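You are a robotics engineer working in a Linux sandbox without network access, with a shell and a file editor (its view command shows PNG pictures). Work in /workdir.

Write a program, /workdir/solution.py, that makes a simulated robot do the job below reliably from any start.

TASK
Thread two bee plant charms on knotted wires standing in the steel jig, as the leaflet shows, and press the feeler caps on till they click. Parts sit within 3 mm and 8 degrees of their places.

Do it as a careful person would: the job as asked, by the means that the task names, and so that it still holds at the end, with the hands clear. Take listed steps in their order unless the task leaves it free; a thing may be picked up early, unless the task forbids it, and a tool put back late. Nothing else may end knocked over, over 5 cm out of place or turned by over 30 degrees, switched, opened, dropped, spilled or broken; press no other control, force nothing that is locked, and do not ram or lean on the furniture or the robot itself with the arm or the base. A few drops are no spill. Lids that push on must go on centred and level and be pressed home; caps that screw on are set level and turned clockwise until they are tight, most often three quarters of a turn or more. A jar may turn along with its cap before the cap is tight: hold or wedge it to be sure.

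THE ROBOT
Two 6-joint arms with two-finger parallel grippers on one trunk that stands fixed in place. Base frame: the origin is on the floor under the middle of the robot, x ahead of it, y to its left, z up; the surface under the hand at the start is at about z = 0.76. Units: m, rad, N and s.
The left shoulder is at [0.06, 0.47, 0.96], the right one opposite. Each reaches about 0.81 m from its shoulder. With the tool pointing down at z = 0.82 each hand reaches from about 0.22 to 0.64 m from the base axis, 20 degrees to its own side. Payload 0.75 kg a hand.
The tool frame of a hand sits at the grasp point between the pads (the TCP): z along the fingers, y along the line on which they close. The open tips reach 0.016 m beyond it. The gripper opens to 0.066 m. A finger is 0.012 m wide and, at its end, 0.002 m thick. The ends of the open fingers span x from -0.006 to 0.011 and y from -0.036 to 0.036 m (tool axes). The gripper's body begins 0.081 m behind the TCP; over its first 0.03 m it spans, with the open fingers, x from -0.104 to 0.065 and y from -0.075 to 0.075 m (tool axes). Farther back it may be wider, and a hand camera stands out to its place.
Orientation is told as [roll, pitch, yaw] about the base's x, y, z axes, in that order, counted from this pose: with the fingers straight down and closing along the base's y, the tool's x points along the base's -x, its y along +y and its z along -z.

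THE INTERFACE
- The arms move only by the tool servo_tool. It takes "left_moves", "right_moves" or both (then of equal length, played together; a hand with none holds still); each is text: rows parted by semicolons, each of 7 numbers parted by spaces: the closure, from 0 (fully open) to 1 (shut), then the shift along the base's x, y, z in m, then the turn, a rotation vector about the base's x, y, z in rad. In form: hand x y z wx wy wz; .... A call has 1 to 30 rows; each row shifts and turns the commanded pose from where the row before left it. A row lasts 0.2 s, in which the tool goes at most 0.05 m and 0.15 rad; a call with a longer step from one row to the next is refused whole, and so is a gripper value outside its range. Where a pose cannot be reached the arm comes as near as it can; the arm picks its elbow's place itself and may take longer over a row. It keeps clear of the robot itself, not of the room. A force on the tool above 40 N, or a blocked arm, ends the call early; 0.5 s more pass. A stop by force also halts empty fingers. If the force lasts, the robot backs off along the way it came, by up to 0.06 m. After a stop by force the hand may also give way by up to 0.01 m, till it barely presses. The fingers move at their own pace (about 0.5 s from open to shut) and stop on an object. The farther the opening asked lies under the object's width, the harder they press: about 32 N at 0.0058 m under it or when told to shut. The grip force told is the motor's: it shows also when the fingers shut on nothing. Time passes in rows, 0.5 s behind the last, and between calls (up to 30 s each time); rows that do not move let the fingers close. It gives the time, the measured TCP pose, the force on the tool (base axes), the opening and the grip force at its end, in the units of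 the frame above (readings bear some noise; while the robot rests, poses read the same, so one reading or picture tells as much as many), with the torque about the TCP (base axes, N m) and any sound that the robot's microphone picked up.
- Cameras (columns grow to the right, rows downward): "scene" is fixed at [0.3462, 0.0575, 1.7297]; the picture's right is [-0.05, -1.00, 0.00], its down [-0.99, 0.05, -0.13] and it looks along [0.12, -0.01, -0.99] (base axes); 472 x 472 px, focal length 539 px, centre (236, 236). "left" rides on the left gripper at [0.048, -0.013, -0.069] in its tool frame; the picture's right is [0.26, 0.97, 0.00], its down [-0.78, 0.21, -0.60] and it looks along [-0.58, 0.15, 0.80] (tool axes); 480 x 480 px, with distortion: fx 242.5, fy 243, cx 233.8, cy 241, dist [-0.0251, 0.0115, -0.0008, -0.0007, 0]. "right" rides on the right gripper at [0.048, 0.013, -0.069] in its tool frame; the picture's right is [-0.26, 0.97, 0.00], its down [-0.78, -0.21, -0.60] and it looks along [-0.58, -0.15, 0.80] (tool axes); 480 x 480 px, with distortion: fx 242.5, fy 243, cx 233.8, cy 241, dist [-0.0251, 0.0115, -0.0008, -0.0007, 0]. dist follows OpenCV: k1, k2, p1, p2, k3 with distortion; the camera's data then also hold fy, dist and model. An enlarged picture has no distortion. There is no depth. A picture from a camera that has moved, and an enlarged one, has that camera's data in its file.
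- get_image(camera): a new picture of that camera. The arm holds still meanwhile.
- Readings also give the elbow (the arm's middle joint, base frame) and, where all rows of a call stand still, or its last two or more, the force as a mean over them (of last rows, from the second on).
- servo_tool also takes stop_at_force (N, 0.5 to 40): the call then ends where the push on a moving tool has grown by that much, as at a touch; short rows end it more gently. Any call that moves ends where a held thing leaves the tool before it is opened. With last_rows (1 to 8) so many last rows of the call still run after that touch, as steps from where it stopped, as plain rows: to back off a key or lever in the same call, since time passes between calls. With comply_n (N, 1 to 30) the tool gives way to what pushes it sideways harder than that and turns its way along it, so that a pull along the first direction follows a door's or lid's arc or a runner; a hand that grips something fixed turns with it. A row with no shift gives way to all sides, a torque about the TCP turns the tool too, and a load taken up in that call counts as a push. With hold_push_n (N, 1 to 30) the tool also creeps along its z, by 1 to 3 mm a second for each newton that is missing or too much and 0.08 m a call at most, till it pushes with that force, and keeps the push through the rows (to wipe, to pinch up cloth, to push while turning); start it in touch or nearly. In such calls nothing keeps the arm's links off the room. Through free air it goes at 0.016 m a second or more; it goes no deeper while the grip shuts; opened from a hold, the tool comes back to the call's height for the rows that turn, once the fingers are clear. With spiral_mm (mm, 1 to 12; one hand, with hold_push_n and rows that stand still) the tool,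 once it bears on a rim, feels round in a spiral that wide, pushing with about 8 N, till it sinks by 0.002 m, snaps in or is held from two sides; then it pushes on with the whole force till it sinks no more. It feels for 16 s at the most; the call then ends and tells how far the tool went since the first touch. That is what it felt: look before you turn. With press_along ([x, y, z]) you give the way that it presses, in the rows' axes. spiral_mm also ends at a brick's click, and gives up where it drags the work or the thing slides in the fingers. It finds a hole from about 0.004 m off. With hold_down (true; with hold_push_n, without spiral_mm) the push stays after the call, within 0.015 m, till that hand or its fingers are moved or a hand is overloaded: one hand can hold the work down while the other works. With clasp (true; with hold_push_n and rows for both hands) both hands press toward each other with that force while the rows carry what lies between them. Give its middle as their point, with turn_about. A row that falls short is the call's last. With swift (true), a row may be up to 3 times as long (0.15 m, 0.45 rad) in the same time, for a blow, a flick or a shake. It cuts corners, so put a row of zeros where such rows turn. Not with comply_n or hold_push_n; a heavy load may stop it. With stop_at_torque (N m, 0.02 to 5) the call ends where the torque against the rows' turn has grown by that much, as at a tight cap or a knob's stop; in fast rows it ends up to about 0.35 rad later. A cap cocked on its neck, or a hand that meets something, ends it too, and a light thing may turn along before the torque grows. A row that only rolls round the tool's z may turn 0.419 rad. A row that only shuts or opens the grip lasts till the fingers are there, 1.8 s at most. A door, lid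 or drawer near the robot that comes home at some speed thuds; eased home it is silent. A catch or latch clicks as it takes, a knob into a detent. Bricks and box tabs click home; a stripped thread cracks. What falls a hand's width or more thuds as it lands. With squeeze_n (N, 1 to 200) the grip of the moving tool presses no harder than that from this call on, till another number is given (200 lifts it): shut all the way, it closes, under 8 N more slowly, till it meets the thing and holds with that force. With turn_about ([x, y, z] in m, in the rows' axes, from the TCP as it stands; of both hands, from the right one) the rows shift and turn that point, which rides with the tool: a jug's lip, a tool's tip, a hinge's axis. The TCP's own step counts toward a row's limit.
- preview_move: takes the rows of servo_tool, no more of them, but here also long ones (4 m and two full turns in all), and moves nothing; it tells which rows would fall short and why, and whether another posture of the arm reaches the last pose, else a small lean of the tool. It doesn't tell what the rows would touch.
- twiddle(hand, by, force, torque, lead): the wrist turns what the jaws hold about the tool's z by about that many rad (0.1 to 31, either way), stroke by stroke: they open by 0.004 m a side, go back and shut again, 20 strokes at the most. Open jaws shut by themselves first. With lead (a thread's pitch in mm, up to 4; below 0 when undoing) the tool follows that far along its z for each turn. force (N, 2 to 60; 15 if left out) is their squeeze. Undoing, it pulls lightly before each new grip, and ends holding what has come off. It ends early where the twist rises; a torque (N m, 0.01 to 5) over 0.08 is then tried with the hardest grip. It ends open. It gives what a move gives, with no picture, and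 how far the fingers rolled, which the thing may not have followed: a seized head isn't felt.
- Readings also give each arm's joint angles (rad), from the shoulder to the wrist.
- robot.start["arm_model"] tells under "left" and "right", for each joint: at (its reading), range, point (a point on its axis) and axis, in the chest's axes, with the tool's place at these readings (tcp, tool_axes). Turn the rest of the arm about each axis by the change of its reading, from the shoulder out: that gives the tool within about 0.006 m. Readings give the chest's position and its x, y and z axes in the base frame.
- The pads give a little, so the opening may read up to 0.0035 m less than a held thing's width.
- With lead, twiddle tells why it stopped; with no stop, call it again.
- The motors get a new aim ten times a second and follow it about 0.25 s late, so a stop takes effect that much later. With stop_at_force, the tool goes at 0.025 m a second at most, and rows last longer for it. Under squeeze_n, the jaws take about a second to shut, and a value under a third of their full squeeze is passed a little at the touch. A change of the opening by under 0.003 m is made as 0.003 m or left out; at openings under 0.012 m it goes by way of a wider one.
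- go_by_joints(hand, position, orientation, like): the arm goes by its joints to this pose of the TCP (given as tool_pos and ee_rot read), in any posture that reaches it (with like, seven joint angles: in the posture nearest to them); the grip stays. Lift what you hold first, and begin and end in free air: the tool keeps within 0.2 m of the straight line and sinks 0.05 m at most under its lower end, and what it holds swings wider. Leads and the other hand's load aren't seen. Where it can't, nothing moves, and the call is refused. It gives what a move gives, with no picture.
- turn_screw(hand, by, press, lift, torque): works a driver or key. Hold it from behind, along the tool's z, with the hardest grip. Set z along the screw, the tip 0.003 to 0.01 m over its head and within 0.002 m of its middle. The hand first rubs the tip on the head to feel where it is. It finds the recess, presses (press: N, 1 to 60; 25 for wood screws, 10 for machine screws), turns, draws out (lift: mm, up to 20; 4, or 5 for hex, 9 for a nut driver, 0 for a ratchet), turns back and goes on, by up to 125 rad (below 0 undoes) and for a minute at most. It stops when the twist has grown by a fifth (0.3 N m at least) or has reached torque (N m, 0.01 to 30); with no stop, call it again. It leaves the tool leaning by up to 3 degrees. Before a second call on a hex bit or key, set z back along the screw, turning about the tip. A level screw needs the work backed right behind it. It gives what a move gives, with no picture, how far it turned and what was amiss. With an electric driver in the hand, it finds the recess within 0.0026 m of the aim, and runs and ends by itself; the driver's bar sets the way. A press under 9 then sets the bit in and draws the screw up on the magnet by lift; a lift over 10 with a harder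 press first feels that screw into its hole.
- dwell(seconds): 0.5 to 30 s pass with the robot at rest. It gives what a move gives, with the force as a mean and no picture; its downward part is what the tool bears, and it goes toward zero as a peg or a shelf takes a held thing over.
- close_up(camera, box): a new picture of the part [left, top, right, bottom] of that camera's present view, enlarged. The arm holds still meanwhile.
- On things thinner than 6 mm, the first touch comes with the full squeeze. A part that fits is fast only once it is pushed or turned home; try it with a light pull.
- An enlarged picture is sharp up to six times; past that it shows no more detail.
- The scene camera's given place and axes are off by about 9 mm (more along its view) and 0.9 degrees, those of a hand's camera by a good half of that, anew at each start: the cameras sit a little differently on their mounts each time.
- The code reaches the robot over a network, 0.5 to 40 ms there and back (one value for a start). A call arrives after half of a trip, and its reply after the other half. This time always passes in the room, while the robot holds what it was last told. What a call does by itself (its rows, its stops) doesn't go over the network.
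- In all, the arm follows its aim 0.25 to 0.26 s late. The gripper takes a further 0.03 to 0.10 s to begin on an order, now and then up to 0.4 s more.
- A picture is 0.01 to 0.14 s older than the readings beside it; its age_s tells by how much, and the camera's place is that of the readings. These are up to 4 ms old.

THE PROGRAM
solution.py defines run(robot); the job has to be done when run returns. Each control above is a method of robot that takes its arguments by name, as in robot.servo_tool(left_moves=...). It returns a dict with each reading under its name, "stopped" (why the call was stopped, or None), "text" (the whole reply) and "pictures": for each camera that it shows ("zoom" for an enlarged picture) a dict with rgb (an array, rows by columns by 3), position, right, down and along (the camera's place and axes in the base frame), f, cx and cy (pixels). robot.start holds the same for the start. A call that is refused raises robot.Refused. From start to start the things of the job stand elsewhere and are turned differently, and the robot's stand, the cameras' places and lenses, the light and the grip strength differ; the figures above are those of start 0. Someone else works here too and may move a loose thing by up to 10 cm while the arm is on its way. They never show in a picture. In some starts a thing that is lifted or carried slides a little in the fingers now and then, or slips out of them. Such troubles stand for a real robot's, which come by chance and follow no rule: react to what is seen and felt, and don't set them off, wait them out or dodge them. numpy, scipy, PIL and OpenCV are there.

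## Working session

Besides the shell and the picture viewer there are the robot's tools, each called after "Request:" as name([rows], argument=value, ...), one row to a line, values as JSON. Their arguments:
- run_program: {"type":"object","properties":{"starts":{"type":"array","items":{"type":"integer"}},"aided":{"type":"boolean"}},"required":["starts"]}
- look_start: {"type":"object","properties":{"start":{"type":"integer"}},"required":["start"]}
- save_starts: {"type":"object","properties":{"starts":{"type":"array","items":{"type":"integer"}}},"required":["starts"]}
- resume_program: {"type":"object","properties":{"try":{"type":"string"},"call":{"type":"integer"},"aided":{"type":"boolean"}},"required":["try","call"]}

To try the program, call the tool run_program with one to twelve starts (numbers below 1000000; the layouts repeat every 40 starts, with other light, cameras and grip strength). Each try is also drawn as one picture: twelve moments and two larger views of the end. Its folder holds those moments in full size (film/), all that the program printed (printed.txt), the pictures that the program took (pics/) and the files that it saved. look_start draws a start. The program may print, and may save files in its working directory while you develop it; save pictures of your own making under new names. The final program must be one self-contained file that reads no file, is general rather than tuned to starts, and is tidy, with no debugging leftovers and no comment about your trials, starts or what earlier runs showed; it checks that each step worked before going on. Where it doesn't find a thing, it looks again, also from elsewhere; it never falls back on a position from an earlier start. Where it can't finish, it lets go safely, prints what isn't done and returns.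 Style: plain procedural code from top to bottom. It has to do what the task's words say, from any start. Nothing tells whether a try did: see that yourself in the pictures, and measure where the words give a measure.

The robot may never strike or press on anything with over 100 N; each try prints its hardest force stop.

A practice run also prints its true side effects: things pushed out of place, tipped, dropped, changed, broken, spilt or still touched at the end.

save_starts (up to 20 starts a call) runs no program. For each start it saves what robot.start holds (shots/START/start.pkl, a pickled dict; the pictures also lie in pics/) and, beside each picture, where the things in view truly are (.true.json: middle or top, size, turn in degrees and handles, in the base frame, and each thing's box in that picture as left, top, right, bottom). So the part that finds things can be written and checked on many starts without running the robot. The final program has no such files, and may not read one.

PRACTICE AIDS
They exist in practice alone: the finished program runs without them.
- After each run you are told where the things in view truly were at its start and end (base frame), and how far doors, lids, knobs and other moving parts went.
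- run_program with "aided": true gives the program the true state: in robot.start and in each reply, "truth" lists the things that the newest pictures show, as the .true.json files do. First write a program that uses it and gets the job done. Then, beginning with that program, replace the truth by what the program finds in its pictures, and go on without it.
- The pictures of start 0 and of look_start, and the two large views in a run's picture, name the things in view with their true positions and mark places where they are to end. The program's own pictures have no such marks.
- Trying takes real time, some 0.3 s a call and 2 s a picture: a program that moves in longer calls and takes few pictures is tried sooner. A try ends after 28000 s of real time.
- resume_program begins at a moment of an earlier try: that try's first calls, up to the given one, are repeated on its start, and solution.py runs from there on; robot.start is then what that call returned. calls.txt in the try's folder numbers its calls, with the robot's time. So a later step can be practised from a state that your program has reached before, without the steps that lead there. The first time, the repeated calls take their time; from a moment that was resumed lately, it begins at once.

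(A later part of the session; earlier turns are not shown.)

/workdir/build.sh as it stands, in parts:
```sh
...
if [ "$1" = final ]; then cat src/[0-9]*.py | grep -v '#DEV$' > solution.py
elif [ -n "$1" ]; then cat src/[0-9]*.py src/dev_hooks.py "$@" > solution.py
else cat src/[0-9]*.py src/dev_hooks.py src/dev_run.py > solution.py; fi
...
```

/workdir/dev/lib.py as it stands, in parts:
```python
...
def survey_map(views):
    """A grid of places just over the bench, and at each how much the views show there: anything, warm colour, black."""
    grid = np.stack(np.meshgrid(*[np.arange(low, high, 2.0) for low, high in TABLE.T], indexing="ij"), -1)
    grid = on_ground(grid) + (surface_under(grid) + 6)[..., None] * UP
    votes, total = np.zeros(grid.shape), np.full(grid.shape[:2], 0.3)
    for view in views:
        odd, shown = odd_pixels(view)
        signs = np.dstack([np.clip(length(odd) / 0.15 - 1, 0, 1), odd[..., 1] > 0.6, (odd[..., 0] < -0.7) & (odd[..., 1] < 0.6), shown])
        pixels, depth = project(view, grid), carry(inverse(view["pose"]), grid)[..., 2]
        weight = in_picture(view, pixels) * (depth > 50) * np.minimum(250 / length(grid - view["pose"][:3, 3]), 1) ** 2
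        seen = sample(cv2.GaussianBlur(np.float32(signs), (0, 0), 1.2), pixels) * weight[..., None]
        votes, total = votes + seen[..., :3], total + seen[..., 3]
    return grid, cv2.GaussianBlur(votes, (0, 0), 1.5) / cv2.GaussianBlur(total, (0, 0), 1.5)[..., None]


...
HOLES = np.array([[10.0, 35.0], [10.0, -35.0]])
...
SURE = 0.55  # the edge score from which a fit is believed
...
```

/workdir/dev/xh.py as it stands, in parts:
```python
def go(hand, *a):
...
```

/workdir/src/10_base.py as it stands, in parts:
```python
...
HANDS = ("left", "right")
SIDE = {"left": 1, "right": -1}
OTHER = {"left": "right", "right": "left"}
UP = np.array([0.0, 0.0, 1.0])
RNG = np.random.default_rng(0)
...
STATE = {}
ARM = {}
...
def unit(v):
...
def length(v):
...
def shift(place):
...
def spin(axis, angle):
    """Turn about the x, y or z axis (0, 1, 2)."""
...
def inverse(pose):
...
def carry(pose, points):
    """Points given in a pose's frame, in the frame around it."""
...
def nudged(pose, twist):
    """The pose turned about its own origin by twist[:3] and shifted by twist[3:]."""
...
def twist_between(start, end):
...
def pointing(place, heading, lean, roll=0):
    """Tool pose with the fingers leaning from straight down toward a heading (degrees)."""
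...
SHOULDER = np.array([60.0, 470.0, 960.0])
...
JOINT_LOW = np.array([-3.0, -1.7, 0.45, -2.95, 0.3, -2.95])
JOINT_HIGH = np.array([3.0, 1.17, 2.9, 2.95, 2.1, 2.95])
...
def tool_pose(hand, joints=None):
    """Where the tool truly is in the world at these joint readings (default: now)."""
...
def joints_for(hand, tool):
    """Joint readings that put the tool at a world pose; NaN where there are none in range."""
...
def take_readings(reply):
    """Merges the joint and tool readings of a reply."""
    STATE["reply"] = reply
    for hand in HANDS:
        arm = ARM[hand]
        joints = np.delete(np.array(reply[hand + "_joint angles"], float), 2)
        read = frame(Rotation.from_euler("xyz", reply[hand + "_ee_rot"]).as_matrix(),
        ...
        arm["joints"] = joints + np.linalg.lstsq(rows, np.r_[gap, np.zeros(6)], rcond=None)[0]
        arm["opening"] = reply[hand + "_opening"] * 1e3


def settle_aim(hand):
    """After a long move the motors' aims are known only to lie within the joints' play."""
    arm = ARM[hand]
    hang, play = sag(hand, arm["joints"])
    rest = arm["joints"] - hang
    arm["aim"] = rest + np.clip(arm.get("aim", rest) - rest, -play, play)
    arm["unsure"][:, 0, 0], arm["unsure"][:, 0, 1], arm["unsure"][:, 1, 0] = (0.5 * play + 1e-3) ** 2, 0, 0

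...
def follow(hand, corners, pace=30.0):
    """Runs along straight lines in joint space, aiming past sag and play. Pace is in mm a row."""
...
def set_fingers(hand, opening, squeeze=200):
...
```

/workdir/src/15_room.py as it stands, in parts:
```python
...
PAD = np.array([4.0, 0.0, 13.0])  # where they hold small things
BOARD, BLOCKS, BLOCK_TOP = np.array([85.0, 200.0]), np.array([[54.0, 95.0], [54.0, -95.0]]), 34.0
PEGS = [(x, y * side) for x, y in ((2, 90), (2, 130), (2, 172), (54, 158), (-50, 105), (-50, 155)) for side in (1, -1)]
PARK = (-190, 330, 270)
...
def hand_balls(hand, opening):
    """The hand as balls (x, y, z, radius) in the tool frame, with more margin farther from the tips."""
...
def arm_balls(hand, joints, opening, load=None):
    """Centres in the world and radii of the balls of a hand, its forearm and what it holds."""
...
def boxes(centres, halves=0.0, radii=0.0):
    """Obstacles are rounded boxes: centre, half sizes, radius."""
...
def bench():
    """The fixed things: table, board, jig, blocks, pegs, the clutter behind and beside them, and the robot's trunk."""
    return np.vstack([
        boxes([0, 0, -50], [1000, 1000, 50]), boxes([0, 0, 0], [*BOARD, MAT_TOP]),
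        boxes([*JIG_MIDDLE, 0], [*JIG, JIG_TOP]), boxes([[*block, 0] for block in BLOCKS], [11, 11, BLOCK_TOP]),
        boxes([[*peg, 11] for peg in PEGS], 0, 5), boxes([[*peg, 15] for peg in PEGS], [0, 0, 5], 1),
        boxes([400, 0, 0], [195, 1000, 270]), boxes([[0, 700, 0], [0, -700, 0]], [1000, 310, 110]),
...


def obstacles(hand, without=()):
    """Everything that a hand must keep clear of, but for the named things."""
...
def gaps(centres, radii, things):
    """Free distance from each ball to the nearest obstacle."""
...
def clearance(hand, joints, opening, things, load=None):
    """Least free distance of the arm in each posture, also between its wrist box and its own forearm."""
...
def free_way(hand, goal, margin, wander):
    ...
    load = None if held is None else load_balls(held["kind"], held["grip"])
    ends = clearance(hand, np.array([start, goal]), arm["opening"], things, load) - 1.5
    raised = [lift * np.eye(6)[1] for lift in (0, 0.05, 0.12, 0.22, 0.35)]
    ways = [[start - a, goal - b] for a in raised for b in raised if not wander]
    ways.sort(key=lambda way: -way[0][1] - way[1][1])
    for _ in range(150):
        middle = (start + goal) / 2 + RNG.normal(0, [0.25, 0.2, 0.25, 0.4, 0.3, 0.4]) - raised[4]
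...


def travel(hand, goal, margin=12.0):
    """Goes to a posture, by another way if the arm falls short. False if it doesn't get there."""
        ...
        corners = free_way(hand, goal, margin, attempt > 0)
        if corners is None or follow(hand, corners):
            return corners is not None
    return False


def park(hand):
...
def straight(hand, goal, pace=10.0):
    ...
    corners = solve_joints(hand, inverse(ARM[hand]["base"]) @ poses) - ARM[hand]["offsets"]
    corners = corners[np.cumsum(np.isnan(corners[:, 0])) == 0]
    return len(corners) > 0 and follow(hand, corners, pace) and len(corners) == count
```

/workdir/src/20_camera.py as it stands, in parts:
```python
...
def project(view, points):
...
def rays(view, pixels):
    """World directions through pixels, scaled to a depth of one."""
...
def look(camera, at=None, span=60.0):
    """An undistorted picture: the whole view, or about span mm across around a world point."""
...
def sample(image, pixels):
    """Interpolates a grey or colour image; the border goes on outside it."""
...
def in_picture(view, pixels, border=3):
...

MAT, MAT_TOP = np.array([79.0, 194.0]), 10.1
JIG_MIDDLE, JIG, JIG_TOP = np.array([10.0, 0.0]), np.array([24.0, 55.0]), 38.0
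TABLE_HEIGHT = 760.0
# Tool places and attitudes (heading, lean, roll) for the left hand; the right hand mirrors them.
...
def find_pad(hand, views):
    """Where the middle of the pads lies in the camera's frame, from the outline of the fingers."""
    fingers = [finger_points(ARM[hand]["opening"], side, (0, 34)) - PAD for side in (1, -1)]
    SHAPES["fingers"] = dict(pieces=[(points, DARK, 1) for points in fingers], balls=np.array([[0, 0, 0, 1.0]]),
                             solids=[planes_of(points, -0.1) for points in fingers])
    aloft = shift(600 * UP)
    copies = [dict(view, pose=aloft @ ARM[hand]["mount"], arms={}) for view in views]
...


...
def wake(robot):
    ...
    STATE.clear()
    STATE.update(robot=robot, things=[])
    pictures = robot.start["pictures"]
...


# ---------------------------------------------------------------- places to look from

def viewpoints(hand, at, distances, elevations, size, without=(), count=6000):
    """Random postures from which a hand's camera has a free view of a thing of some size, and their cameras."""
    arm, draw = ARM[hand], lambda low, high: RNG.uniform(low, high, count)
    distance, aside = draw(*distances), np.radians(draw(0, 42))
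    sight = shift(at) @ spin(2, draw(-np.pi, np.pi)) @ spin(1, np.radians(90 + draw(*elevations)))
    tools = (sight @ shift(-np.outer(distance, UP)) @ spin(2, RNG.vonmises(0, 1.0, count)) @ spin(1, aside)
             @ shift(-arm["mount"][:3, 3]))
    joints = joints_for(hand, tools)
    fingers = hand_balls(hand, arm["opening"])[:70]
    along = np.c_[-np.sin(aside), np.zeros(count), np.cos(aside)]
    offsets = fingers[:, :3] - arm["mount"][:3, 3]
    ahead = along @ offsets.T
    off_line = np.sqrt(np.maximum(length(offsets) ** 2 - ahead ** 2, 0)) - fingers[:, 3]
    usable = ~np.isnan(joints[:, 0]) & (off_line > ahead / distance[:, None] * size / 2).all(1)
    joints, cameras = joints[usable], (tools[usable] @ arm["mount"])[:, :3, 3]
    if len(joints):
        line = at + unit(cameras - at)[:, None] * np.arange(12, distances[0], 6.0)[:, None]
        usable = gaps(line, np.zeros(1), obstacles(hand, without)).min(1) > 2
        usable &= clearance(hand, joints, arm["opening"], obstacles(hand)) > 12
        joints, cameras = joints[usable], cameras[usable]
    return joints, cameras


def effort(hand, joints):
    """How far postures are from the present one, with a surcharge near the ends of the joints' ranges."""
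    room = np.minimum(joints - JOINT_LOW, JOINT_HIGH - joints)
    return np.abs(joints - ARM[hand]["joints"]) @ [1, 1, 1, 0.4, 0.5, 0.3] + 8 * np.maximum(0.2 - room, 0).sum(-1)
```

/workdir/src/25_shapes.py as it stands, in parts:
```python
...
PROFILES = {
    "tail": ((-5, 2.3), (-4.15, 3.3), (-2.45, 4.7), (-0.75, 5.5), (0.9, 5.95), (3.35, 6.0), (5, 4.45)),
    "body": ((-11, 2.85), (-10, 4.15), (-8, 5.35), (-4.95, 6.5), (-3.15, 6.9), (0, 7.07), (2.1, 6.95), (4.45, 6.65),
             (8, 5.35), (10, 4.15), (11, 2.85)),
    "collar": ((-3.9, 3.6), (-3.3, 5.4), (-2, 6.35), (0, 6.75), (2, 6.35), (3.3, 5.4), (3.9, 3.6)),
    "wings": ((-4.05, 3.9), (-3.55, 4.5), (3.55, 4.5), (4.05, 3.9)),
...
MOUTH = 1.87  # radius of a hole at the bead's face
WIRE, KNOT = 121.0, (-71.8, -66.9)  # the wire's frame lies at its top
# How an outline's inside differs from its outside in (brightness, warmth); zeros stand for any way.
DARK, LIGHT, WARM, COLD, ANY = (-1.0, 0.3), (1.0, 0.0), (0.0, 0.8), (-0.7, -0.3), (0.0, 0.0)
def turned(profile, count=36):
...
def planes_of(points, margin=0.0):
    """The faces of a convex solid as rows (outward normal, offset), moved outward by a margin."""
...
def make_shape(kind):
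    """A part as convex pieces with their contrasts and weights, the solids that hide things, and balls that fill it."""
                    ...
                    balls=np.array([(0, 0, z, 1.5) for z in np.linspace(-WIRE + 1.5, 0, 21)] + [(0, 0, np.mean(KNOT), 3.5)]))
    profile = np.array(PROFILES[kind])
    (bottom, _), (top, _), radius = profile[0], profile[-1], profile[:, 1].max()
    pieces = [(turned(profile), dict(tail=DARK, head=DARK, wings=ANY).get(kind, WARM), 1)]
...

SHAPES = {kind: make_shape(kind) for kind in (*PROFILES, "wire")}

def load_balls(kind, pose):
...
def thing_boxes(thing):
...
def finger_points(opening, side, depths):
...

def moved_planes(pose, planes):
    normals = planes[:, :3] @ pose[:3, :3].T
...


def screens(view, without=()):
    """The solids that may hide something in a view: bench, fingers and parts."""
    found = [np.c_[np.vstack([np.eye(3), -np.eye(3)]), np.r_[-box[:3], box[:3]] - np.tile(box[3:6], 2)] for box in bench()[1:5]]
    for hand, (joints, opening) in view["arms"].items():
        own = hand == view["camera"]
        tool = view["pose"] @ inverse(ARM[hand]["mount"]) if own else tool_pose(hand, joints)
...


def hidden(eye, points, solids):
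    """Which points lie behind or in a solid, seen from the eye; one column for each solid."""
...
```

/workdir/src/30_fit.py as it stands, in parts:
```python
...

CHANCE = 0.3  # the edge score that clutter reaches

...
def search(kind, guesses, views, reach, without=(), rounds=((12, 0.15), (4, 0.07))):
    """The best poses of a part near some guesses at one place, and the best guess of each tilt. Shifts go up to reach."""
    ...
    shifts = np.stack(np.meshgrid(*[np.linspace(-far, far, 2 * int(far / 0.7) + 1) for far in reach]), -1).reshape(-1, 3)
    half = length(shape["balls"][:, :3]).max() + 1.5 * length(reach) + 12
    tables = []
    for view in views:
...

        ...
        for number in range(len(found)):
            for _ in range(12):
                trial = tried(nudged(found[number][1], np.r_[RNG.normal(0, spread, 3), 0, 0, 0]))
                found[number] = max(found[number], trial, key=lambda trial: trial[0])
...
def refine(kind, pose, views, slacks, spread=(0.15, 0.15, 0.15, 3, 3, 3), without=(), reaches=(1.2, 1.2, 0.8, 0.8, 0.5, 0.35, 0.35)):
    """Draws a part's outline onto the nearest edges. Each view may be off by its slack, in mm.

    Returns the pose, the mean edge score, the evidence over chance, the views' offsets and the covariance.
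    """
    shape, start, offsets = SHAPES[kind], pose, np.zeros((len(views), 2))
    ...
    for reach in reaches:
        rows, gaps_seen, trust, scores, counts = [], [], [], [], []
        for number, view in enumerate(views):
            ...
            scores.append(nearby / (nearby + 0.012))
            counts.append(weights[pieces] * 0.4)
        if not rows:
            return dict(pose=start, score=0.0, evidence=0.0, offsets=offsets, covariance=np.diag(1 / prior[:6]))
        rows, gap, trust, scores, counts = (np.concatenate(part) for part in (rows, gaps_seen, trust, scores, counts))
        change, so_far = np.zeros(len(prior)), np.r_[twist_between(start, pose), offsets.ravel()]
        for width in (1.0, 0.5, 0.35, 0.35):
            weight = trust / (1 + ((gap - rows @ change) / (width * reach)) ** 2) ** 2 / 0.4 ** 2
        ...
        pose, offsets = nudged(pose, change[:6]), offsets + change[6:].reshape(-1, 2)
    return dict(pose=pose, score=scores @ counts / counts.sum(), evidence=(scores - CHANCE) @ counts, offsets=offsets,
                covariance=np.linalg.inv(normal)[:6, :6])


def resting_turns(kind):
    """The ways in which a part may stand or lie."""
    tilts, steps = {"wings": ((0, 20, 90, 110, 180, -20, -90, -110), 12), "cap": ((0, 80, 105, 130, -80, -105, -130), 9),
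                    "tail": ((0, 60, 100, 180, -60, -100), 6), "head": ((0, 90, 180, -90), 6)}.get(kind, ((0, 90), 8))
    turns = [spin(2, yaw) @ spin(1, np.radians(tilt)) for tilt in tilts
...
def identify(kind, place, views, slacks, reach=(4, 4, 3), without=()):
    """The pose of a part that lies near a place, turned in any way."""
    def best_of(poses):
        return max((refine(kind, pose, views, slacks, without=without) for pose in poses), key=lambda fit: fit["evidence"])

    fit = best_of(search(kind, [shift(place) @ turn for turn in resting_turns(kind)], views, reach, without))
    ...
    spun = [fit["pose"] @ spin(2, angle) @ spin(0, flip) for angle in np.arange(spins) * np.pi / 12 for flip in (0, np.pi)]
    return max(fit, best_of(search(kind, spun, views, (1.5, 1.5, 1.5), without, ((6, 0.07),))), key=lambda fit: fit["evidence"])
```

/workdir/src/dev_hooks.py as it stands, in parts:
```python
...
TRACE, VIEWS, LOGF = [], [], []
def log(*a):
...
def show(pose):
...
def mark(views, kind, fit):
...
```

```bash
cd /workdir; cp -r src /tmp/src_024; python - <<'E'
import re
def sub(f,a,b,n=1):
    s=open(f).read(); assert a in s,(f,a); open(f,'w').write(s.replace(a,b,n))
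f='src/10_base.py'
sub(f,'''    """Merges the joint and tool readings of a reply."""
    STATE["reply"] = reply
''','''    """Merges the joint and tool readings of a reply, and notes sounds and whether a held part is gone."""
    STATE["reply"] = reply
    STATE["heard"] += str(reply.get("heard", ""))
''')
sub(f,'''        arm["opening"] = reply[hand + "_opening"] * 1e3
''','''        arm["opening"] = reply[hand + "_opening"] * 1e3
        if arm["held"] and arm["opening"] < arm["held"]["width"] - 2.5:
            log("LOST", arm["held"]["kind"], arm["opening"])  #DEV
            forget(arm["held"])
            arm["held"] = None


def forget(thing):
    STATE["things"] = [other for other in STATE["things"] if other is not thing]
''')
f='src/15_room.py'
sub(f,'''BOARD, BLOCKS, BLOCK_TOP = np.array([85.0, 200.0]), np.array([[54.0, 95.0], [54.0, -95.0]]), 34.0
''','''BOARD, MAT, MAT_TOP = np.array([85.0, 200.0]), np.array([79.0, 194.0]), 10.1
JIG_MIDDLE, JIG, JIG_TOP = np.array([10.0, 0.0]), np.array([24.0, 55.0]), 38.0
BLOCKS, BLOCK_TOP, DISH = np.array([[54.0, 95.0], [54.0, -95.0]]), 34.0, (160.0, 275.0)
''')
sub(f,'''    """The fixed things: table, board, jig, blocks, pegs, the clutter behind and beside them, and the robot's trunk."""
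    return np.vstack([
        boxes([0, 0, -50], [1000, 1000, 50]), boxes([0, 0, 0], [*BOARD, MAT_TOP]),
        boxes([*JIG_MIDDLE, 0], [*JIG, JIG_TOP]), boxes([[*block, 0] for block in BLOCKS], [11, 11, BLOCK_TOP]),
''','''    """Table, board, jig, blocks, dish, pegs, the clutter behind and beside them, and the robot's trunk."""
    return np.vstack([
        boxes([0, 0, -50], [1000, 1000, 50]), boxes([0, 0, 0], [*BOARD, MAT_TOP]),
        boxes(STATE["jig"][:3, 3], np.abs(STATE["jig"][:3, :3]) @ [*JIG, JIG_TOP]),
        boxes([[*block, 0] for block in BLOCKS], [11, 11, BLOCK_TOP]), boxes([*DISH, 0], [36, 36, 5], 22),
''')
sub(f,'''    ends = clearance(hand, np.array([start, goal]), arm["opening"], things, load) - 1.5
''','''    ends = clearance(hand, np.array([start, goal]), arm["opening"], things, load) - 1.5
    if ends[1] < -2:
        log("goal blocked", hand, ends)  #DEV
        return None
''')
sub(f,'''        if corners is None or follow(hand, corners):
            return corners is not None
''','''        if corners is None or follow(hand, corners):
            return corners is not None
''')
sub(f,'''    corners = corners[np.cumsum(np.isnan(corners[:, 0])) == 0]
''','''    jumps = np.abs(np.diff(np.vstack([ARM[hand]["joints"], corners]), axis=0)).max(1)
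    usable = (jumps < 0.5) & ((corners > JOINT_LOW - 0.08) & (corners < JOINT_HIGH + 0.08)).all(1)
    corners = corners[np.cumsum(~usable) == 0]
''')
f='src/20_camera.py'
sub(f,'''MAT, MAT_TOP = np.array([79.0, 194.0]), 10.1
JIG_MIDDLE, JIG, JIG_TOP = np.array([10.0, 0.0]), np.array([24.0, 55.0]), 38.0
''','')
sub(f,'''    fingers = [finger_points(ARM[hand]["opening"], side, (0, 34)) - PAD for side in (1, -1)]
    SHAPES["fingers"] = dict(pieces=[(points, DARK, 1) for points in fingers], balls=np.array([[0, 0, 0, 1.0]]),
                             solids=[planes_of(points, -0.1) for points in fingers])
''','''    SHAPES["fingers"] = fingers_shape(ARM[hand]["opening"])
''')
sub(f,'STATE.update(robot=robot, things=[])','STATE.update(robot=robot, things=[], heard="", jig=shift([*JIG_MIDDLE, 0]))')
s=open(f).read(); a=s.index('# ---------------------------------------------------------------- places to look from')
s=s[:a]+'''# ---------------------------------------------------------------- places to look from

def effort(hand, joints):
    """How far postures are from the present one, with a surcharge near the ends of the joints' ranges."""
    room = np.minimum(joints - JOINT_LOW, JOINT_HIGH - joints)
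    return np.abs(joints - ARM[hand]["joints"]) @ [1, 1, 1, 0.4, 0.5, 0.3] + 8 * np.maximum(0.2 - room, 0).sum(-1)


def viewpoints(hand, at, size, distances, elevations, count=14000):
    """Random free postures from which neither arm hides a thing of some size from a hand's camera, and the cameras' places."""
    arm, other, draw = ARM[hand], ARM[OTHER[hand]], lambda low, high: RNG.uniform(low, high, count)
    distance, aside = draw(*distances), np.radians(draw(-8, 42))
    sight = shift(at) @ spin(2, draw(-np.pi, np.pi)) @ spin(1, np.radians(90 + draw(*elevations)))
    tools = (sight @ shift(-np.outer(distance, UP)) @ spin(2, RNG.vonmises(0, 1.0, count)) @ spin(1, aside)
             @ shift(-arm["mount"][:3, 3]))
    joints = joints_for(hand, tools)
    fingers = hand_balls(hand, arm["opening"])[:70]
    offsets = fingers[:, :3] - arm["mount"][:3, 3]
    ahead = np.c_[-np.sin(aside), np.zeros(count), np.cos(aside)] @ offsets.T
    off_line = np.sqrt(np.maximum(length(offsets) ** 2 - ahead ** 2, 0)) - fingers[:, 3]
    usable = ~np.isnan(joints[:, 0]) & (off_line > ahead / distance[:, None] * size / 2).all(1)
    joints, cameras = joints[usable], (tools[usable] @ arm["mount"])[:, :3, 3]
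    if len(joints):
        centres, radii = arm_balls(OTHER[hand], other["joints"], other["opening"])
        line = at + (cameras - at)[:, None] * np.linspace(0.15, 0.9, 16)[:, None]
        usable = gaps(line, np.zeros(1), boxes(centres[radii > 9], 0, radii[radii > 9])).min(1) > 5
        usable &= clearance(hand, joints, arm["opening"], obstacles(hand)) > 12
        joints, cameras = joints[usable], cameras[usable]
    return joints, cameras


def place_camera(hand, marks, size, distances, elevations, dislike, without):
    """Brings a hand's camera to where it sees some world points. dislike() is a cost for the side that it looks from."""
    at, other = marks.mean(0), OTHER[hand]
    if ARM[hand]["opening"] < 60:
        set_fingers(hand, 66)
    joints, cameras = viewpoints(hand, at, size, distances, elevations)
    cost = 0.25 * effort(hand, joints) + length(cameras - at) / 100 + dislike(unit(cameras - at))
    solids = screens(dict(camera=hand, arms={other: (ARM[other]["joints"], ARM[other]["opening"])}), without)
    choices = np.argsort(cost)[:500]
    cost = cost[choices] + [6 * hidden(cameras[choice], marks, solids).any(1).mean() for choice in choices]
    return any(travel(hand, joints[choice]) for choice in choices[np.argsort(cost)[:24:6]])


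'''
open(f,'w').write(s)
f='src/25_shapes.py'
sub(f,'''    profile = np.array(PROFILES[kind])
''','''    if kind == "jig":
        top = np.array([(x * JIG[0], y * JIG[1], JIG_TOP) for x in (-1, 1) for y in (-1, 1)])
        pieces = [(top, ANY, 1)] + [(turned([(JIG_TOP, COUNTERSINK)]) + [0, y, 0], ANY, 2) for y in HOLES]
        return dict(pieces=pieces, solids=[], balls=np.c_[top * 0.6 + 0.4 * JIG_TOP * UP, np.full(4, 25)])
    profile = np.array(PROFILES[kind])
''')
sub(f,'SHAPES = {kind: make_shape(kind) for kind in (*PROFILES, "wire")}','SHAPES = {kind: make_shape(kind) for kind in (*PROFILES, "wire", "jig")}')
sub(f,'''WIRE, KNOT = 121.0''','''HOLES, COUNTERSINK = (35.0, -35.0), 2.6  # the holes lie along the jig's y
WIRE, KNOT = 121.0''')
sub(f,'''def moved_planes(pose, planes):''','''def fingers_shape(opening):
    fingers = [finger_points(opening, side, (0, 34)) - PAD for side in (1, -1)]
    return dict(pieces=[(points, DARK, 1) for points in fingers], solids=[planes_of(points, -0.1) for points in fingers],
                balls=np.array([(0, side * opening / 2, -10, 12) for side in (1, -1)]))


def moved_planes(pose, planes):''')
sub(f,'''    found = [np.c_[np.vstack([np.eye(3), -np.eye(3)]), np.r_[-box[:3], box[:3]] - np.tile(box[3:6], 2)] for box in bench()[1:5]]
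''','''    found = [np.c_[np.vstack([np.eye(3), -np.eye(3)]), np.r_[-box[:3], box[:3]] - np.tile(box[3:6], 2)] for box in bench()[1:5]]
    found[1][2, 3] += 0.5  # so that the jig doesn't hide its own top
''')
f='src/30_fit.py'
sub(f,'''    Returns the pose, the mean edge score, the evidence over chance, the views' offsets and the covariance.
''','''    Returns the pose, the mean edge score in all and in each view, the evidence over chance in all and for
    each piece, and the views' offsets.
''')
sub(f,'rows, gaps_seen, trust, scores, counts = [], [], [], [], []','rows, gaps_seen, trust, scores, counts, owners = [], [], [], [], [], []')
sub(f,'''            counts.append(weights[pieces] * 0.4)
        if not rows:
            return dict(pose=start, score=0.0, evidence=0.0, offsets=offsets, covariance=np.diag(1 / prior[:6]))
        rows, gap, trust, scores, counts = (np.concatenate(part) for part in (rows, gaps_seen, trust, scores, counts))
''','''            counts.append(weights[pieces] * 0.4)
            owners.append(np.c_[pieces, np.full(len(pieces), number)])
        if not rows:
            return dict(pose=start, score=0.0, scores=np.zeros(len(views)), evidence=0.0, pieces=0 * weights, offsets=offsets)
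        rows, gap, trust, scores, counts, owners = (np.concatenate(part) for part in (rows, gaps_seen, trust, scores, counts, owners))
''')
sub(f,'''    return dict(pose=pose, score=scores @ counts / counts.sum(), evidence=(scores - CHANCE) @ counts, offsets=offsets,
                covariance=np.linalg.inv(normal)[:6, :6])
''','''    return dict(pose=pose, score=scores @ counts / counts.sum(), evidence=(scores - CHANCE) @ counts, offsets=offsets,
                scores=np.bincount(owners[:, 1], scores * counts, len(views)) / (np.bincount(owners[:, 1], counts, len(views)) + 1),
                pieces=np.bincount(owners[:, 0], (scores - CHANCE) * counts, len(weights)))


def best_fit(fits):
    return max(fits, key=lambda fit: fit["evidence"])
''')
sub(f,'''        return max((refine(kind, pose, views, slacks, without=without) for pose in poses), key=lambda fit: fit["evidence"])
''','''        return best_fit(refine(kind, pose, views, slacks, without=without) for pose in poses)
''')
sub(f,'''    return max(fit, best_of(search(kind, spun, views, (1.5, 1.5, 1.5), without, ((6, 0.07),))), key=lambda fit: fit["evidence"])
''','''    return best_fit([fit, best_of(search(kind, spun, views, (1.5, 1.5, 1.5), without, ((6, 0.07),)))])


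def refit(thing, views, slacks, reach=2.0, turn=0.1):
    """The pose of a thing that may have shifted by up to reach, and turned by about turn, since it was last seen."""
    kind, pose = thing["kind"], thing["pose"]
    if kind == "wire":
        guesses, spread = [shift(place) @ pose for place in ring_places(reach, 1.2)], (turn / 4, turn / 4, 0.001, reach, reach, reach)
    else:
        turns = [nudged(pose, np.r_[way * turn, 0, 0, 0]) for way in np.vstack([np.eye(3), -np.eye(3)]) if turn > 0.12]
        guesses = [pose] + search(kind, [pose] + turns, views, (reach,) * 3, [thing], ((1 + len(turns) // 2, turn / 1.5),))
        spread = (turn,) * 3 + (reach / 2,) * 3
    fit = best_fit(refine(kind, guess, views, slacks, spread, [thing]) for guess in guesses)
    mark(views, kind, fit); log("  refit", kind, show(fit["pose"]), twist_between(pose, fit["pose"]) * [57, 57, 57, 1, 1, 1], fit["scores"], round(fit["evidence"]))  #DEV
    return fit


def ring_places(reach, spacing):
    """Level shifts that cover a disc."""
    return np.vstack([np.zeros(3)] + [turned([(0, ring * spacing)], 6 * ring) for ring in range(1, round(reach / spacing) + 1)])


def fit_wire(wire, views, slacks, reach):
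    """The pose of a standing wire whose top may have leant over by up to reach since it was last seen."""
    foot, fits = wire["pose"] @ shift([0, 0, 12 - WIRE]), []
    for place in ring_places(reach, 1.3):
        guess = nudged(foot, np.r_[np.cross(UP, place) / (WIRE - 12), 0, 0, 0]) @ shift([0, 0, WIRE - 12])
        fits.append(refine("wire", guess, views, slacks, (0.008, 0.008, 0.001, 1, 1, 0.7), [wire], (0.8, 0.6, 0.4, 0.3)))
    fit = best_fit(fits)
    mark(views, "wire", fit); log("  wire", show(fit["pose"]), fit["scores"], round(fit["evidence"]))  #DEV
    return fit


def fit_jig(views, slacks, reach):
    """The pose of the jig, which may have slid by up to reach since it was last seen."""
    guesses = [STATE["jig"] @ spin(2, angle) for angle in np.arange(-reach, reach + 0.1, 2) / 100]
    guesses = [STATE["jig"]] + search("jig", guesses, views, (reach, reach, 0), (), ((3, 0),))
    fit = best_fit(refine("jig", guess, views, slacks, (1e-4, 1e-4, 0.03, 2, 2, 0.3)) for guess in guesses)
    mark(views, "jig", fit); log("  jig", show(fit["pose"]), fit["scores"], round(fit["evidence"]))  #DEV
    return fit


def aligned(view, holder):
    """The view with its camera moved so that the other hand's fingers show where that hand's joints put them."""
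    SHAPES["fingers"] = fingers_shape(ARM[holder]["opening"])
    pads, bare = tool_pose(holder) @ shift(PAD), dict(view, arms={view["camera"]: view["arms"][view["camera"]]})
    guesses = [pads] + search("fingers", [pads], [bare], (3.5, 3.5, 3.5), (), ())
    fit = best_fit(refine("fingers", guess, [bare], [0.01], (1e-3,) * 3 + (1.5,) * 3) for guess in guesses)
    moved = fit["pose"][:3, 3] - pads[:3, 3]
    sight = unit(pads[:3, 3] - view["pose"][:3, 3])
    moved -= sight * (moved @ sight)
    log("  aligned", moved, round(fit["score"], 2), round(fit["evidence"]))  #DEV
    realign(view, shift(-moved) @ view["pose"])  #DEV
    return dict(view, pose=shift(-moved) @ view["pose"]) if fit["evidence"] > 8 else view
''')
sub(f,'''    half = length(shape["balls"][:, :3]).max() + 1.5 * length(reach) + 12
''','''    half = max(length(points).max() for points, _, _ in shape["pieces"]) + 1.5 * length(reach) + 6
''')
sub(f,'''            for _ in range(12):
                trial''','''            for _ in range(12 if spread else 0):
                trial''')
sub(f,'CHANCE = 0.3  # the edge score that clutter reaches','CHANCE, SURE = 0.3, 0.55  # the edge scores that clutter reaches, and from which a fit is believed')
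open('src/dev_hooks.py','a').write('''def realign(view, pose):
    VIEWS[view["n"]]["pose"] = pose
''')
E
cat > src/35_survey.py <<'E'
# ---------------------------------------------------------------- finding and inspecting parts

TABLE = np.array([[-160.0, -380.0], [195.0, 380.0]])  # the part of the table that is searched
ORDER = ("wire", "tail", "body", "collar", "wings", "head", "cap")
ROUND = ORDER[:4]  # parts that may sit at any turn about the wire
SURVEY_POSES = ((-130, 90, 250, -10, 0, 0), (-110, 220, 200, -60, -10, -30), (10, 90, 230, -35, 35, -130), (20, 120, 230, -50, 35, 130))


def parts(kind, threaded=False):
    return [thing for thing in STATE["things"] if thing["kind"] == kind and ("hole" in thing) == threaded]


def missing():
    return [kind for kind in ORDER if len(parts(kind)) + len(parts(kind, True)) < 2]


def middle_of(thing):
    return carry(thing["pose"], dict(wire=np.mean(KNOT), wings=3, cap=5).get(thing["kind"], 0) * UP)


def span_of(thing):
    return dict(wire=75, wings=72, cap=40).get(thing["kind"], 34) + 2 * thing["doubt"]


def nearer_hand(place):
    return "left" if carry(inverse(ARM["left"]["base"]), place)[1] > 0 else "right"


def look_from_elsewhere(hand, thing, views, elevations=(20, 75), facing=np.zeros(3)):
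    """One more close picture of a thing, from a side that the given views don't cover; none if there is no such place."""
    at = middle_of(thing)
    covered = np.array([unit(view["pose"][:3, 3] - at) for view in views]).reshape(-1, 3)
    marks = at + ring_places(4, 4) + np.outer([0, 3, -3, 3, -3, 3, -3], UP)
    placed = place_camera(hand, marks, span_of(thing) * 0.6, (110, 200), elevations,
                          lambda sides: 4 * np.exp(5 * (np.abs(sides @ covered.T) - 1)).sum(1) - sides @ facing, [thing])
    return [look(hand, at, span_of(thing))] if placed else []


def tidy_pose(kind, pose):
    """Of the poses that look the same, the one with the part's y level and its z up, or else toward the nearer shoulder."""
    hand = nearer_hand(pose[:3, 3])
    inward = unit(carry(ARM[hand]["base"], SHOULDER * [1, SIDE[hand], 1]) - pose[:3, 3]) * [1, 1, 0]
    if kind in ("body", "collar") and pose[:3, 2] @ (UP + 0.5 * inward) < 0:
        pose = pose @ spin(0, np.pi)
    return pose @ spin(2, np.arctan2(pose[2, 1], pose[2, 0])) if kind in ROUND and abs(pose[2, 2]) < 0.9 else pose


def inspect(thing, kinds=()):
    """Finds the kind and the exact pose of a thing that lies within its doubt of where it is thought to be."""
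    hand, views, place = nearer_hand(thing["pose"][:3, 3]), [], thing["pose"][:3, 3]
    park(OTHER[hand])
    for _ in range(2):
        views += look_from_elsewhere(hand, thing, views, (5, 35) if thing["kind"] == "wire" else (20, 75))
    if len(views) < 2:
        return False
    if thing["kind"] == "wire":
        fit = fit_wire(thing, views, [0.4, 0.4], 4)
    else:
        reach = (thing["doubt"] + 2, thing["doubt"] + 2, 5)
        fit = best_fit(dict(identify(kind, place, views, [0.5, 0.5], reach, [thing]), kind=kind) for kind in kinds or [thing["kind"]])
        thing.update(kind=fit["kind"], pose=fit["pose"], doubt=0)
    while thing["kind"] == "head" and fit["score"] > SURE - 0.1 and (len(views) < 3 or fit["pieces"][-2:].sum() < 25) and len(views) < 6:
        more = look_from_elsewhere(hand, thing, views, (15, 75), -2 * thing["pose"][:3, 0] * (len(views) % 2 == 0))
        if not more:
            break
        views += more
        fit = identify("head", thing["pose"][:3, 3], views, [0.5] * len(views), (2, 2, 2), [thing])
        thing["pose"] = fit["pose"]
    mark(views, thing["kind"], fit); log("inspect", thing["kind"], show(fit["pose"]), round(fit["score"], 2), fit["scores"], round(fit["evidence"]), fit["pieces"].round())  #DEV
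    thing.update(pose=tidy_pose(thing["kind"], fit["pose"]), doubt=0, views=views[-2:])
    return fit["score"] > SURE


def odd_pixels(view):
    """How far each pixel differs in brightness and warmth from the bare surface around it, and which surface it shows."""
    eye, size = view["pose"][:3, 3], len(view["rgb"])
    ways = rays(view, np.stack(np.meshgrid(*[np.arange(0.5, size, 2)] * 2), -1))
    solids = screens(view) + [planes_of([*peg, 0] + turned([(0, 5.5), (17, 5.5), (22, 1.5)], 6)) for peg in PEGS]
    tones = np.log(cv2.GaussianBlur(view["rgb"], (0, 0), 0.5) + 10) @ np.float32([[0.33, 0.5], [0.33, 0.5], [0.33, -1]])
    odd, surfaces = np.zeros_like(tones), np.zeros((size, size))
    for number, height in enumerate((0, MAT_TOP, JIG_TOP), 1):
        points = eye + ways * (height - eye[2]) / np.minimum(ways[..., 2:], -0.05)
        bare = [(points[..., :2] > TABLE[0]) & (points[..., :2] < TABLE[1]), np.abs(points[..., :2]) < MAT,
                np.abs(carry(inverse(STATE["jig"]), points)[..., :2]) < JIG - 2][number - 1].all(-1)
        if bare.any():
            shaded = gaps(points[bare], np.zeros(1), bench()[number:]) < 5
            bare[bare] = ~shaded & ~hidden(eye, points[bare] + 0.2 * UP, solids).any(1)
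        bare = cv2.erode(cv2.resize(np.float32(bare), (size, size), interpolation=cv2.INTER_NEAREST), np.ones((3, 3)))
        weight = bare
        for blur, slack in ((30, 0.3), (16, 0.15), (9, 0.1)):
            usual = cv2.GaussianBlur(tones * weight[..., None], (0, 0), blur) / (cv2.GaussianBlur(weight, (0, 0), blur)[..., None] + 1e-9)
            weight = bare / (1 + (length(tones - usual) / slack) ** 2) ** 2
        odd, surfaces = odd + (tones - usual) * bare[..., None], np.where(bare, number, surfaces)
    return odd, surfaces


def survey_map(views):
    """A grid of places just over the bench, and at each how much the views show there: anything, warm colour, black."""
    grid = np.stack(np.meshgrid(*[np.arange(low, high, 2.0) for low, high in TABLE.T], [6.0], indexing="ij"), -1)[:, :, 0]
    on_jig = (np.abs(carry(inverse(STATE["jig"]), grid)[..., :2]) < JIG).all(-1)
    grid[..., 2] += np.where(on_jig, JIG_TOP, (np.abs(grid[..., :2]) < BOARD).all(-1) * MAT_TOP)
    votes = np.zeros((*on_jig.shape, 4))
    for view in views:
        odd, surfaces = odd_pixels(view)
        signs = np.dstack([np.clip(length(odd) / 0.15 - 1, 0, 1), odd[..., 1] > 0.6, (odd[..., 0] < -0.7) & (odd[..., 1] < 0.6), surfaces > 0])
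        pixels, depth = project(view, grid), carry(inverse(view["pose"]), grid)[..., 2]
        weight = in_picture(view, pixels) * (depth > 50) * np.minimum(250 / length(grid - view["pose"][:3, 3]), 1) ** 2
        for high in (False, True):
            shown = cv2.GaussianBlur(np.float32(signs * ((surfaces == 3) == high)[..., None]), (0, 0), 1.2)
            votes += sample(shown, pixels) * (weight * (on_jig == high))[..., None]
    votes = cv2.GaussianBlur(votes, (0, 0), 1.5)
    return grid, votes[..., :3] / (votes[..., 3:] + 0.03 * len(views))


def survey_views():
    """Whole pictures of the bench from both hands, each time from somewhat different places."""
    views = []
    for hand in HANDS:
        park(OTHER[hand])
        set_fingers(hand, 66)
        for row in SURVEY_POSES:
            x, y, z, heading, lean, roll = row + RNG.normal(0, [12, 12, 5, 8, 3, 8])
            if travel(hand, joints_for(hand, pointing((x, y * SIDE[hand], z), heading * SIDE[hand], lean, roll * SIDE[hand]))):
                views.append(look(hand))
    return views


def survey(views):
    """Looks closely at the likeliest places in some whole pictures until no part is missing."""
    grid, votes = survey_map(views)
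    strength = votes.sum(-1)
    peaks = np.argwhere((strength == cv2.dilate(strength, np.ones((9, 9)))) & (strength > 0.22))
    keep_map(grid, votes)  #DEV
    for row, column in sorted(peaks, key=lambda peak: -strength[tuple(peak)])[:22]:
        place, (_, warm, black) = grid[row, column], votes[row, column]
        if not missing() or any(length(load_balls(thing["kind"], thing["pose"])[:, :3] - place).min() < 9 for thing in STATE["things"]):
            continue
        log("candidate", place, votes[row, column])  #DEV
        groups = [("body", "cap", "collar", "tail")] if warm > 0.15 else [("head", "tail"), ("wings",)][::1 if black > 0.25 else -1]
        for kinds in groups:
            kinds = [kind for kind in kinds if kind in missing() or kind in ("body", "cap", "head")]
            thing = dict(kind=(kinds or ["wings"])[-1], pose=shift(place), doubt=18 if "wings" in kinds else 6)
            if set(kinds) & set(missing()) and inspect(thing, kinds):
                STATE["things"] = [other for other in STATE["things"] if length(other["pose"][:3, 3] - thing["pose"][:3, 3]) > 5] + [thing]
                break


def find_parts(kind):
    """Makes sure that the loose parts of a kind are known exactly, and searches the bench for any that are gone."""
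    for _ in range(4):
        for thing in parts(kind):
            if (thing["doubt"] or len(parts(kind)) + len(parts(kind, True)) > 2) and not inspect(thing):
                forget(thing)
        if kind not in missing():
            break
        survey(survey_views())
    return parts(kind)


E
cat >> src/dev_hooks.py <<'E'
def keep_map(grid, votes):
    STATE["maps"] = STATE.get("maps", 0) + 1
    cv2.imwrite("map%d.png" % STATE["maps"], np.uint8(np.clip(votes[..., [2, 0, 1]] * 300, 0, 255)))
E
cat > src/40_grips.py <<'E'
# ---------------------------------------------------------------- choosing grips

# Height of each part's origin in the finished charm, and how far above that it is let go.
SEATS = dict(wire=135.3, tail=73.4, body=89.4, collar=104.3, wings=112.3, head=122.3, cap=133.6)
DROPS = dict(wire=0, tail=12, body=12, collar=12, wings=2.5, head=4, cap=0)
# How each part rests on a flat surface: its tilt in degrees and the height of its origin.
RESTS = dict(wire=(), tail=((0, 5), (90, 6)), body=((0, 11), (90, 7)), collar=((0, 3.9),), head=((0, 6), (90, 6.8)),
             wings=((0, 4.1), (90, 4.5), (-90, 4.5)), cap=((0, 5.3), (90, 5.5), (-90, 5.5)))
# Places of a part between the pads, from their middle, each with its cost.
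PADS = (((0, 0, -0.8), 0), ((0, 0, 0.5), 0.3), ((1.5, 0, 0.5), 0.45), ((-1.5, 0, 0.5), 0.45))
TURNS = np.radians(np.arange(0, 360, 12))
RELAY = 3.0  # the cost of laying a part down and taking it anew


def make_grips(kind):
    """All the ways to hold a part: its pose in the tool frame, its width, a cost, and whether the hole stays free."""
    if kind == "wings":
        ways = [(spin(2, angle), 9, 0, True) for angle in (np.pi / 2, -np.pi / 2)]
        ways += [(shift(4.55 * UP) @ spin(2, angle), 55, 1.0, True) for angle in (0, np.pi)]
        ways += [(spin(0, angle), 8.1, 0, False) for angle in (np.pi / 2, -np.pi / 2)]
    else:
        height, width = dict(wire=(np.mean(KNOT), 5.4), tail=(1.8, 12)).get(kind) or (0, 2 * max(r for _, r in PROFILES[kind]))
        ways = [(shift(height * UP) @ spin(2, angle), width, 0, True) for angle in TURNS]
    pitches = shift(PAD) @ spin(1, np.radians(np.arange(0, 360, 7.5)))
    return dict(grip=np.vstack([pitches @ inverse(way[0]) for way in ways]),
                **{name: np.repeat([way[column] for way in ways], len(pitches)) for column, name in enumerate(("width", "cost", "free"), 1)})


GRIPS = {kind: make_grips(kind) for kind in ORDER}


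def present_grip(thing):
    return dict(grip=thing["grip"][None], width=np.array([thing["width"]]), cost=np.zeros(1), free=np.array([thing["free"]]))


def seat(kind, hole, turn=0.0):
    return STATE["jig"] @ shift([0, HOLES[hole], SEATS[kind]]) @ spin(2, turn)


def surroundings(things):
    return np.vstack([bench()] + [thing_boxes(thing) for thing in things])


def frills(kind, pose):
    """A part's feelers or wings as obstacles."""
    balls = load_balls(kind, pose)
    thin = (balls[:, 3] < 2) & (length(SHAPES[kind]["balls"][:, :3]) > 8) & (kind != "wire")
    return boxes(balls[thin, :3], 0, balls[thin, 3] - 1)


def strain(joints):
    """A cost for postures near the ends of the joints' ranges; infinite where there is no posture."""
    room = np.minimum(joints - JOINT_LOW, JOINT_HIGH - joints)
    return np.nan_to_num((4 * np.maximum(0.25 - room, 0) + 15 * np.maximum(0.1 - room, 0)).sum(-1), nan=np.inf)


def reach_cost(hand, tools, openings, things, lifts=(0, 12, 35), need=(0.4, 3.0)):
    """The cost of coming straight down to each tool pose. Less room than need[0] is barred, more than need[1] is free."""
    joints = np.array([joints_for(hand, shift(lift * UP) @ tools) for lift in lifts])
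    cost = np.where(np.ptp(joints, axis=0).max(-1) < 0.6, strain(joints).max(0), np.inf)
    for opening in np.unique(openings):
        tried = np.isfinite(cost) & (openings == opening)
        if tried.any():
            room = clearance(hand, joints[:, tried], opening, things).min(0)
            cost[tried] += np.where(room < need[0], np.inf, 2 * np.maximum(1 - room / need[1], 0) ** 2)
    return cost


def pick_cost(hand, thing, others):
    """For each grip, the cost of taking a part from among others, the exact grip, and how wide the fingers open for it."""
    kind, grips = thing["kind"], GRIPS[thing["kind"]]
    things = np.vstack([surroundings(others), frills(kind, thing["pose"])])
    costs, exact, openings = np.full(len(grips["cost"]), np.inf), grips["grip"].copy(), grips["width"].copy()
    tools = thing["pose"] @ inverse(grips["grip"])
    likely = np.flatnonzero((tools[:, 2, 2] < 0.1) & ~np.isnan(joints_for(hand, tools)[:, 0]))
    for spare, extra in ((9, 0), (6, 0.3), (3.5, 1.2)):
        for pad, more in PADS:
            tried = likely[costs[likely] > extra + more]
            moved = shift(pad) @ grips["grip"][tried]
            cost = extra + more + reach_cost(hand, thing["pose"] @ inverse(moved), grips["width"][tried] + spare, things,
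                                             (0, 20, 45) if kind == "wire" else (0, 5, 12, 22, 35))
            better = cost < costs[tried]
            tried = tried[better]
            costs[tried], exact[tried], openings[tried] = cost[better], moved[better], grips["width"][tried] + spare
    tilted = 3 * np.maximum(np.abs(tools[:, 2, 1]) - 0.1, 0)
    return costs + grips["cost"] + tilted, exact, openings


def thread_cost(hand, thing, hole, grips):
    """For each grip, the cost of threading a part at a hole of the jig, and the part's turn about the wire for it."""
    kind = thing["kind"]
    things = surroundings([other for other in STATE["things"] if other is not thing and (other["kind"], other.get("hole")) != ("wire", hole)])
    turns = TURNS if kind in ROUND else np.array([0] if kind == "head" else [0, np.pi])
    attitudes = np.round(grips["grip"][:, :3, 2] if kind in ROUND else grips["grip"][:, :3, :3].reshape(-1, 9), 3)
    _, firsts, which = np.unique(np.c_[attitudes + 0.0, grips["width"]], axis=0, return_index=True, return_inverse=True)
    tools = seat(kind, hole, turns)[:, None] @ inverse(grips["grip"][firsts])
    low, high = DROPS[kind] - 1, 45 if kind == "wire" else SEATS["wire"] + 20 - PROFILES[kind][0][0] - SEATS[kind]
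    openings = np.tile(grips["width"][firsts] + 4, len(turns))
    costs = reach_cost(hand, tools.reshape(-1, 4, 4), openings, things, np.linspace(low, high, 4), (0.5, 6)).reshape(len(turns), -1)
    sight = unit(carry(tools, PAD) - carry(tools, ARM[hand]["mount"][:3, 3]))
    costs += (np.maximum(-np.degrees(np.arcsin(sight[..., 2])) - 25, 0) / 40) ** 2 + 4 * np.maximum(tools[..., 2, 2] + 0.3, 0)
    best = tools[costs.argmin(0), np.arange(len(firsts))][which.ravel()] @ grips["grip"]
    best = inverse(STATE["jig"]) @ best
    return np.where(grips["free"], costs.min(0)[which.ravel()], np.inf), np.arctan2(best[:, 1, 0], best[:, 0, 0])


def free_spots(thing):
    """Places with room to lay a part down: beside each arm, and between the arms."""
    middle = ARM["left"]["base"][1, 3]
    grid = np.stack(np.meshgrid(np.arange(-128, 60, 6.0), np.arange(-310, 311, 6.0), [0.0]), -1).reshape(-1, 3)
    grid[:, 2] = (np.abs(grid[:, :2]) < BOARD).all(1) * MAT_TOP
    edge = np.abs((np.abs(grid[:, :2]) - BOARD).max(1))
    room = gaps(grid + 5 * UP, np.full(1, 20.0), np.delete(surroundings([other for other in STATE["things"] if other is not thing]), [0, 1], 0)) + 20
    need = dict(wings=31, cap=22).get(thing["kind"], 18)
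    penalty = np.where(np.minimum(room, edge) < need, np.inf, 4 * (50 - room) + 4 * np.maximum(35 - edge, 0))
    anchors = [(-70, 255), (-70, -255), (-122, middle + 130), (-122, middle - 130), (-122, middle), (-47, middle)]
    return grid[np.unique([(penalty + length(grid[:, :2] - anchor)).argmin() for anchor in anchors])]


def resting_poses(kind):
    """The poses in which a part can be laid down at the origin."""
    return np.array([shift(height * UP) @ spin(2, yaw) @ spin(1, np.radians(tilt)) @ spin(2, angle) for tilt, height in RESTS[kind]
                     for yaw in TURNS[:1 if kind in ROUND and tilt == 0 else None] for angle in TURNS[:None if kind == "head" and tilt else 1]])


def lay_costs(hand, thing, spots, poses, grips):
    """Pairs of a resting pose and a grip with the pads about upright, and the cost of each pair at each spot."""
    backs = inverse(grips["grip"])
    pairs = np.nonzero((np.abs(poses[:, 2, :3] @ backs[:, :3, 1].T) < (0.1 if len(backs) > 1 else 0.35)) & (poses[:, 2, :3] @ backs[:, :3, 2].T < -0.4))
    tools, widths = poses[pairs[0]] @ backs[pairs[1]], grips["width"][pairs[1]]
    _, firsts, which = np.unique(np.c_[tools[:, :3].reshape(-1, 12).round(2) + 0.0, widths], axis=0, return_index=True, return_inverse=True)
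    things = surroundings([other for other in STATE["things"] if other is not thing])
    costs = [reach_cost(hand, shift(spot + UP) @ tools[firsts], widths[firsts] + 8, things)[which.ravel()] for spot in spots]
    lying = 1.0 * (poses[pairs[0], 2, 2] < 0.5) * (thing["kind"] != "wings")
    return *pairs, np.reshape(costs, (len(spots), -1)) + lying


def plan_relays(thing, hole):
    """The least cost of getting a part threaded from each resting pose at each free spot, and from each grip of each hand."""
    kind, grips = thing["kind"], GRIPS[thing["kind"]]
    from_grip = {hand: thread_cost(hand, thing, hole, grips)[0] for hand in HANDS}
    plan = dict(from_grip=from_grip, direct={hand: from_grip[hand].copy() for hand in HANDS})
    if kind == "wire":
        return plan
    spots, poses = free_spots(thing), resting_poses(kind)
    tables, from_rest = {hand: lay_costs(hand, thing, spots, poses, grips) for hand in HANDS}, np.full((len(spots), len(poses)), np.inf)
    for _ in range(3):
        for hand, (pose, grip, costs) in tables.items():
            for spot in range(len(spots)):
                np.minimum.at(from_rest[spot], pose, costs[spot] + grips["cost"][grip] + from_grip[hand][grip])
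        for hand, (pose, grip, costs) in tables.items():
            np.minimum.at(from_grip[hand], grip, (costs + from_rest[:, pose]).min(0) + RELAY)
    return dict(plan, spots=spots, poses=poses, from_rest=from_rest)


def best_pick(picks, onward):
    """The cheapest of all hands' grips, given the cost of going on from each: cost, hand, grip's number."""
    return min(((picks[hand][0] + onward[hand]).min(), hand, (picks[hand][0] + onward[hand]).argmin()) for hand in HANDS)


E
```

```text
(no output)
```

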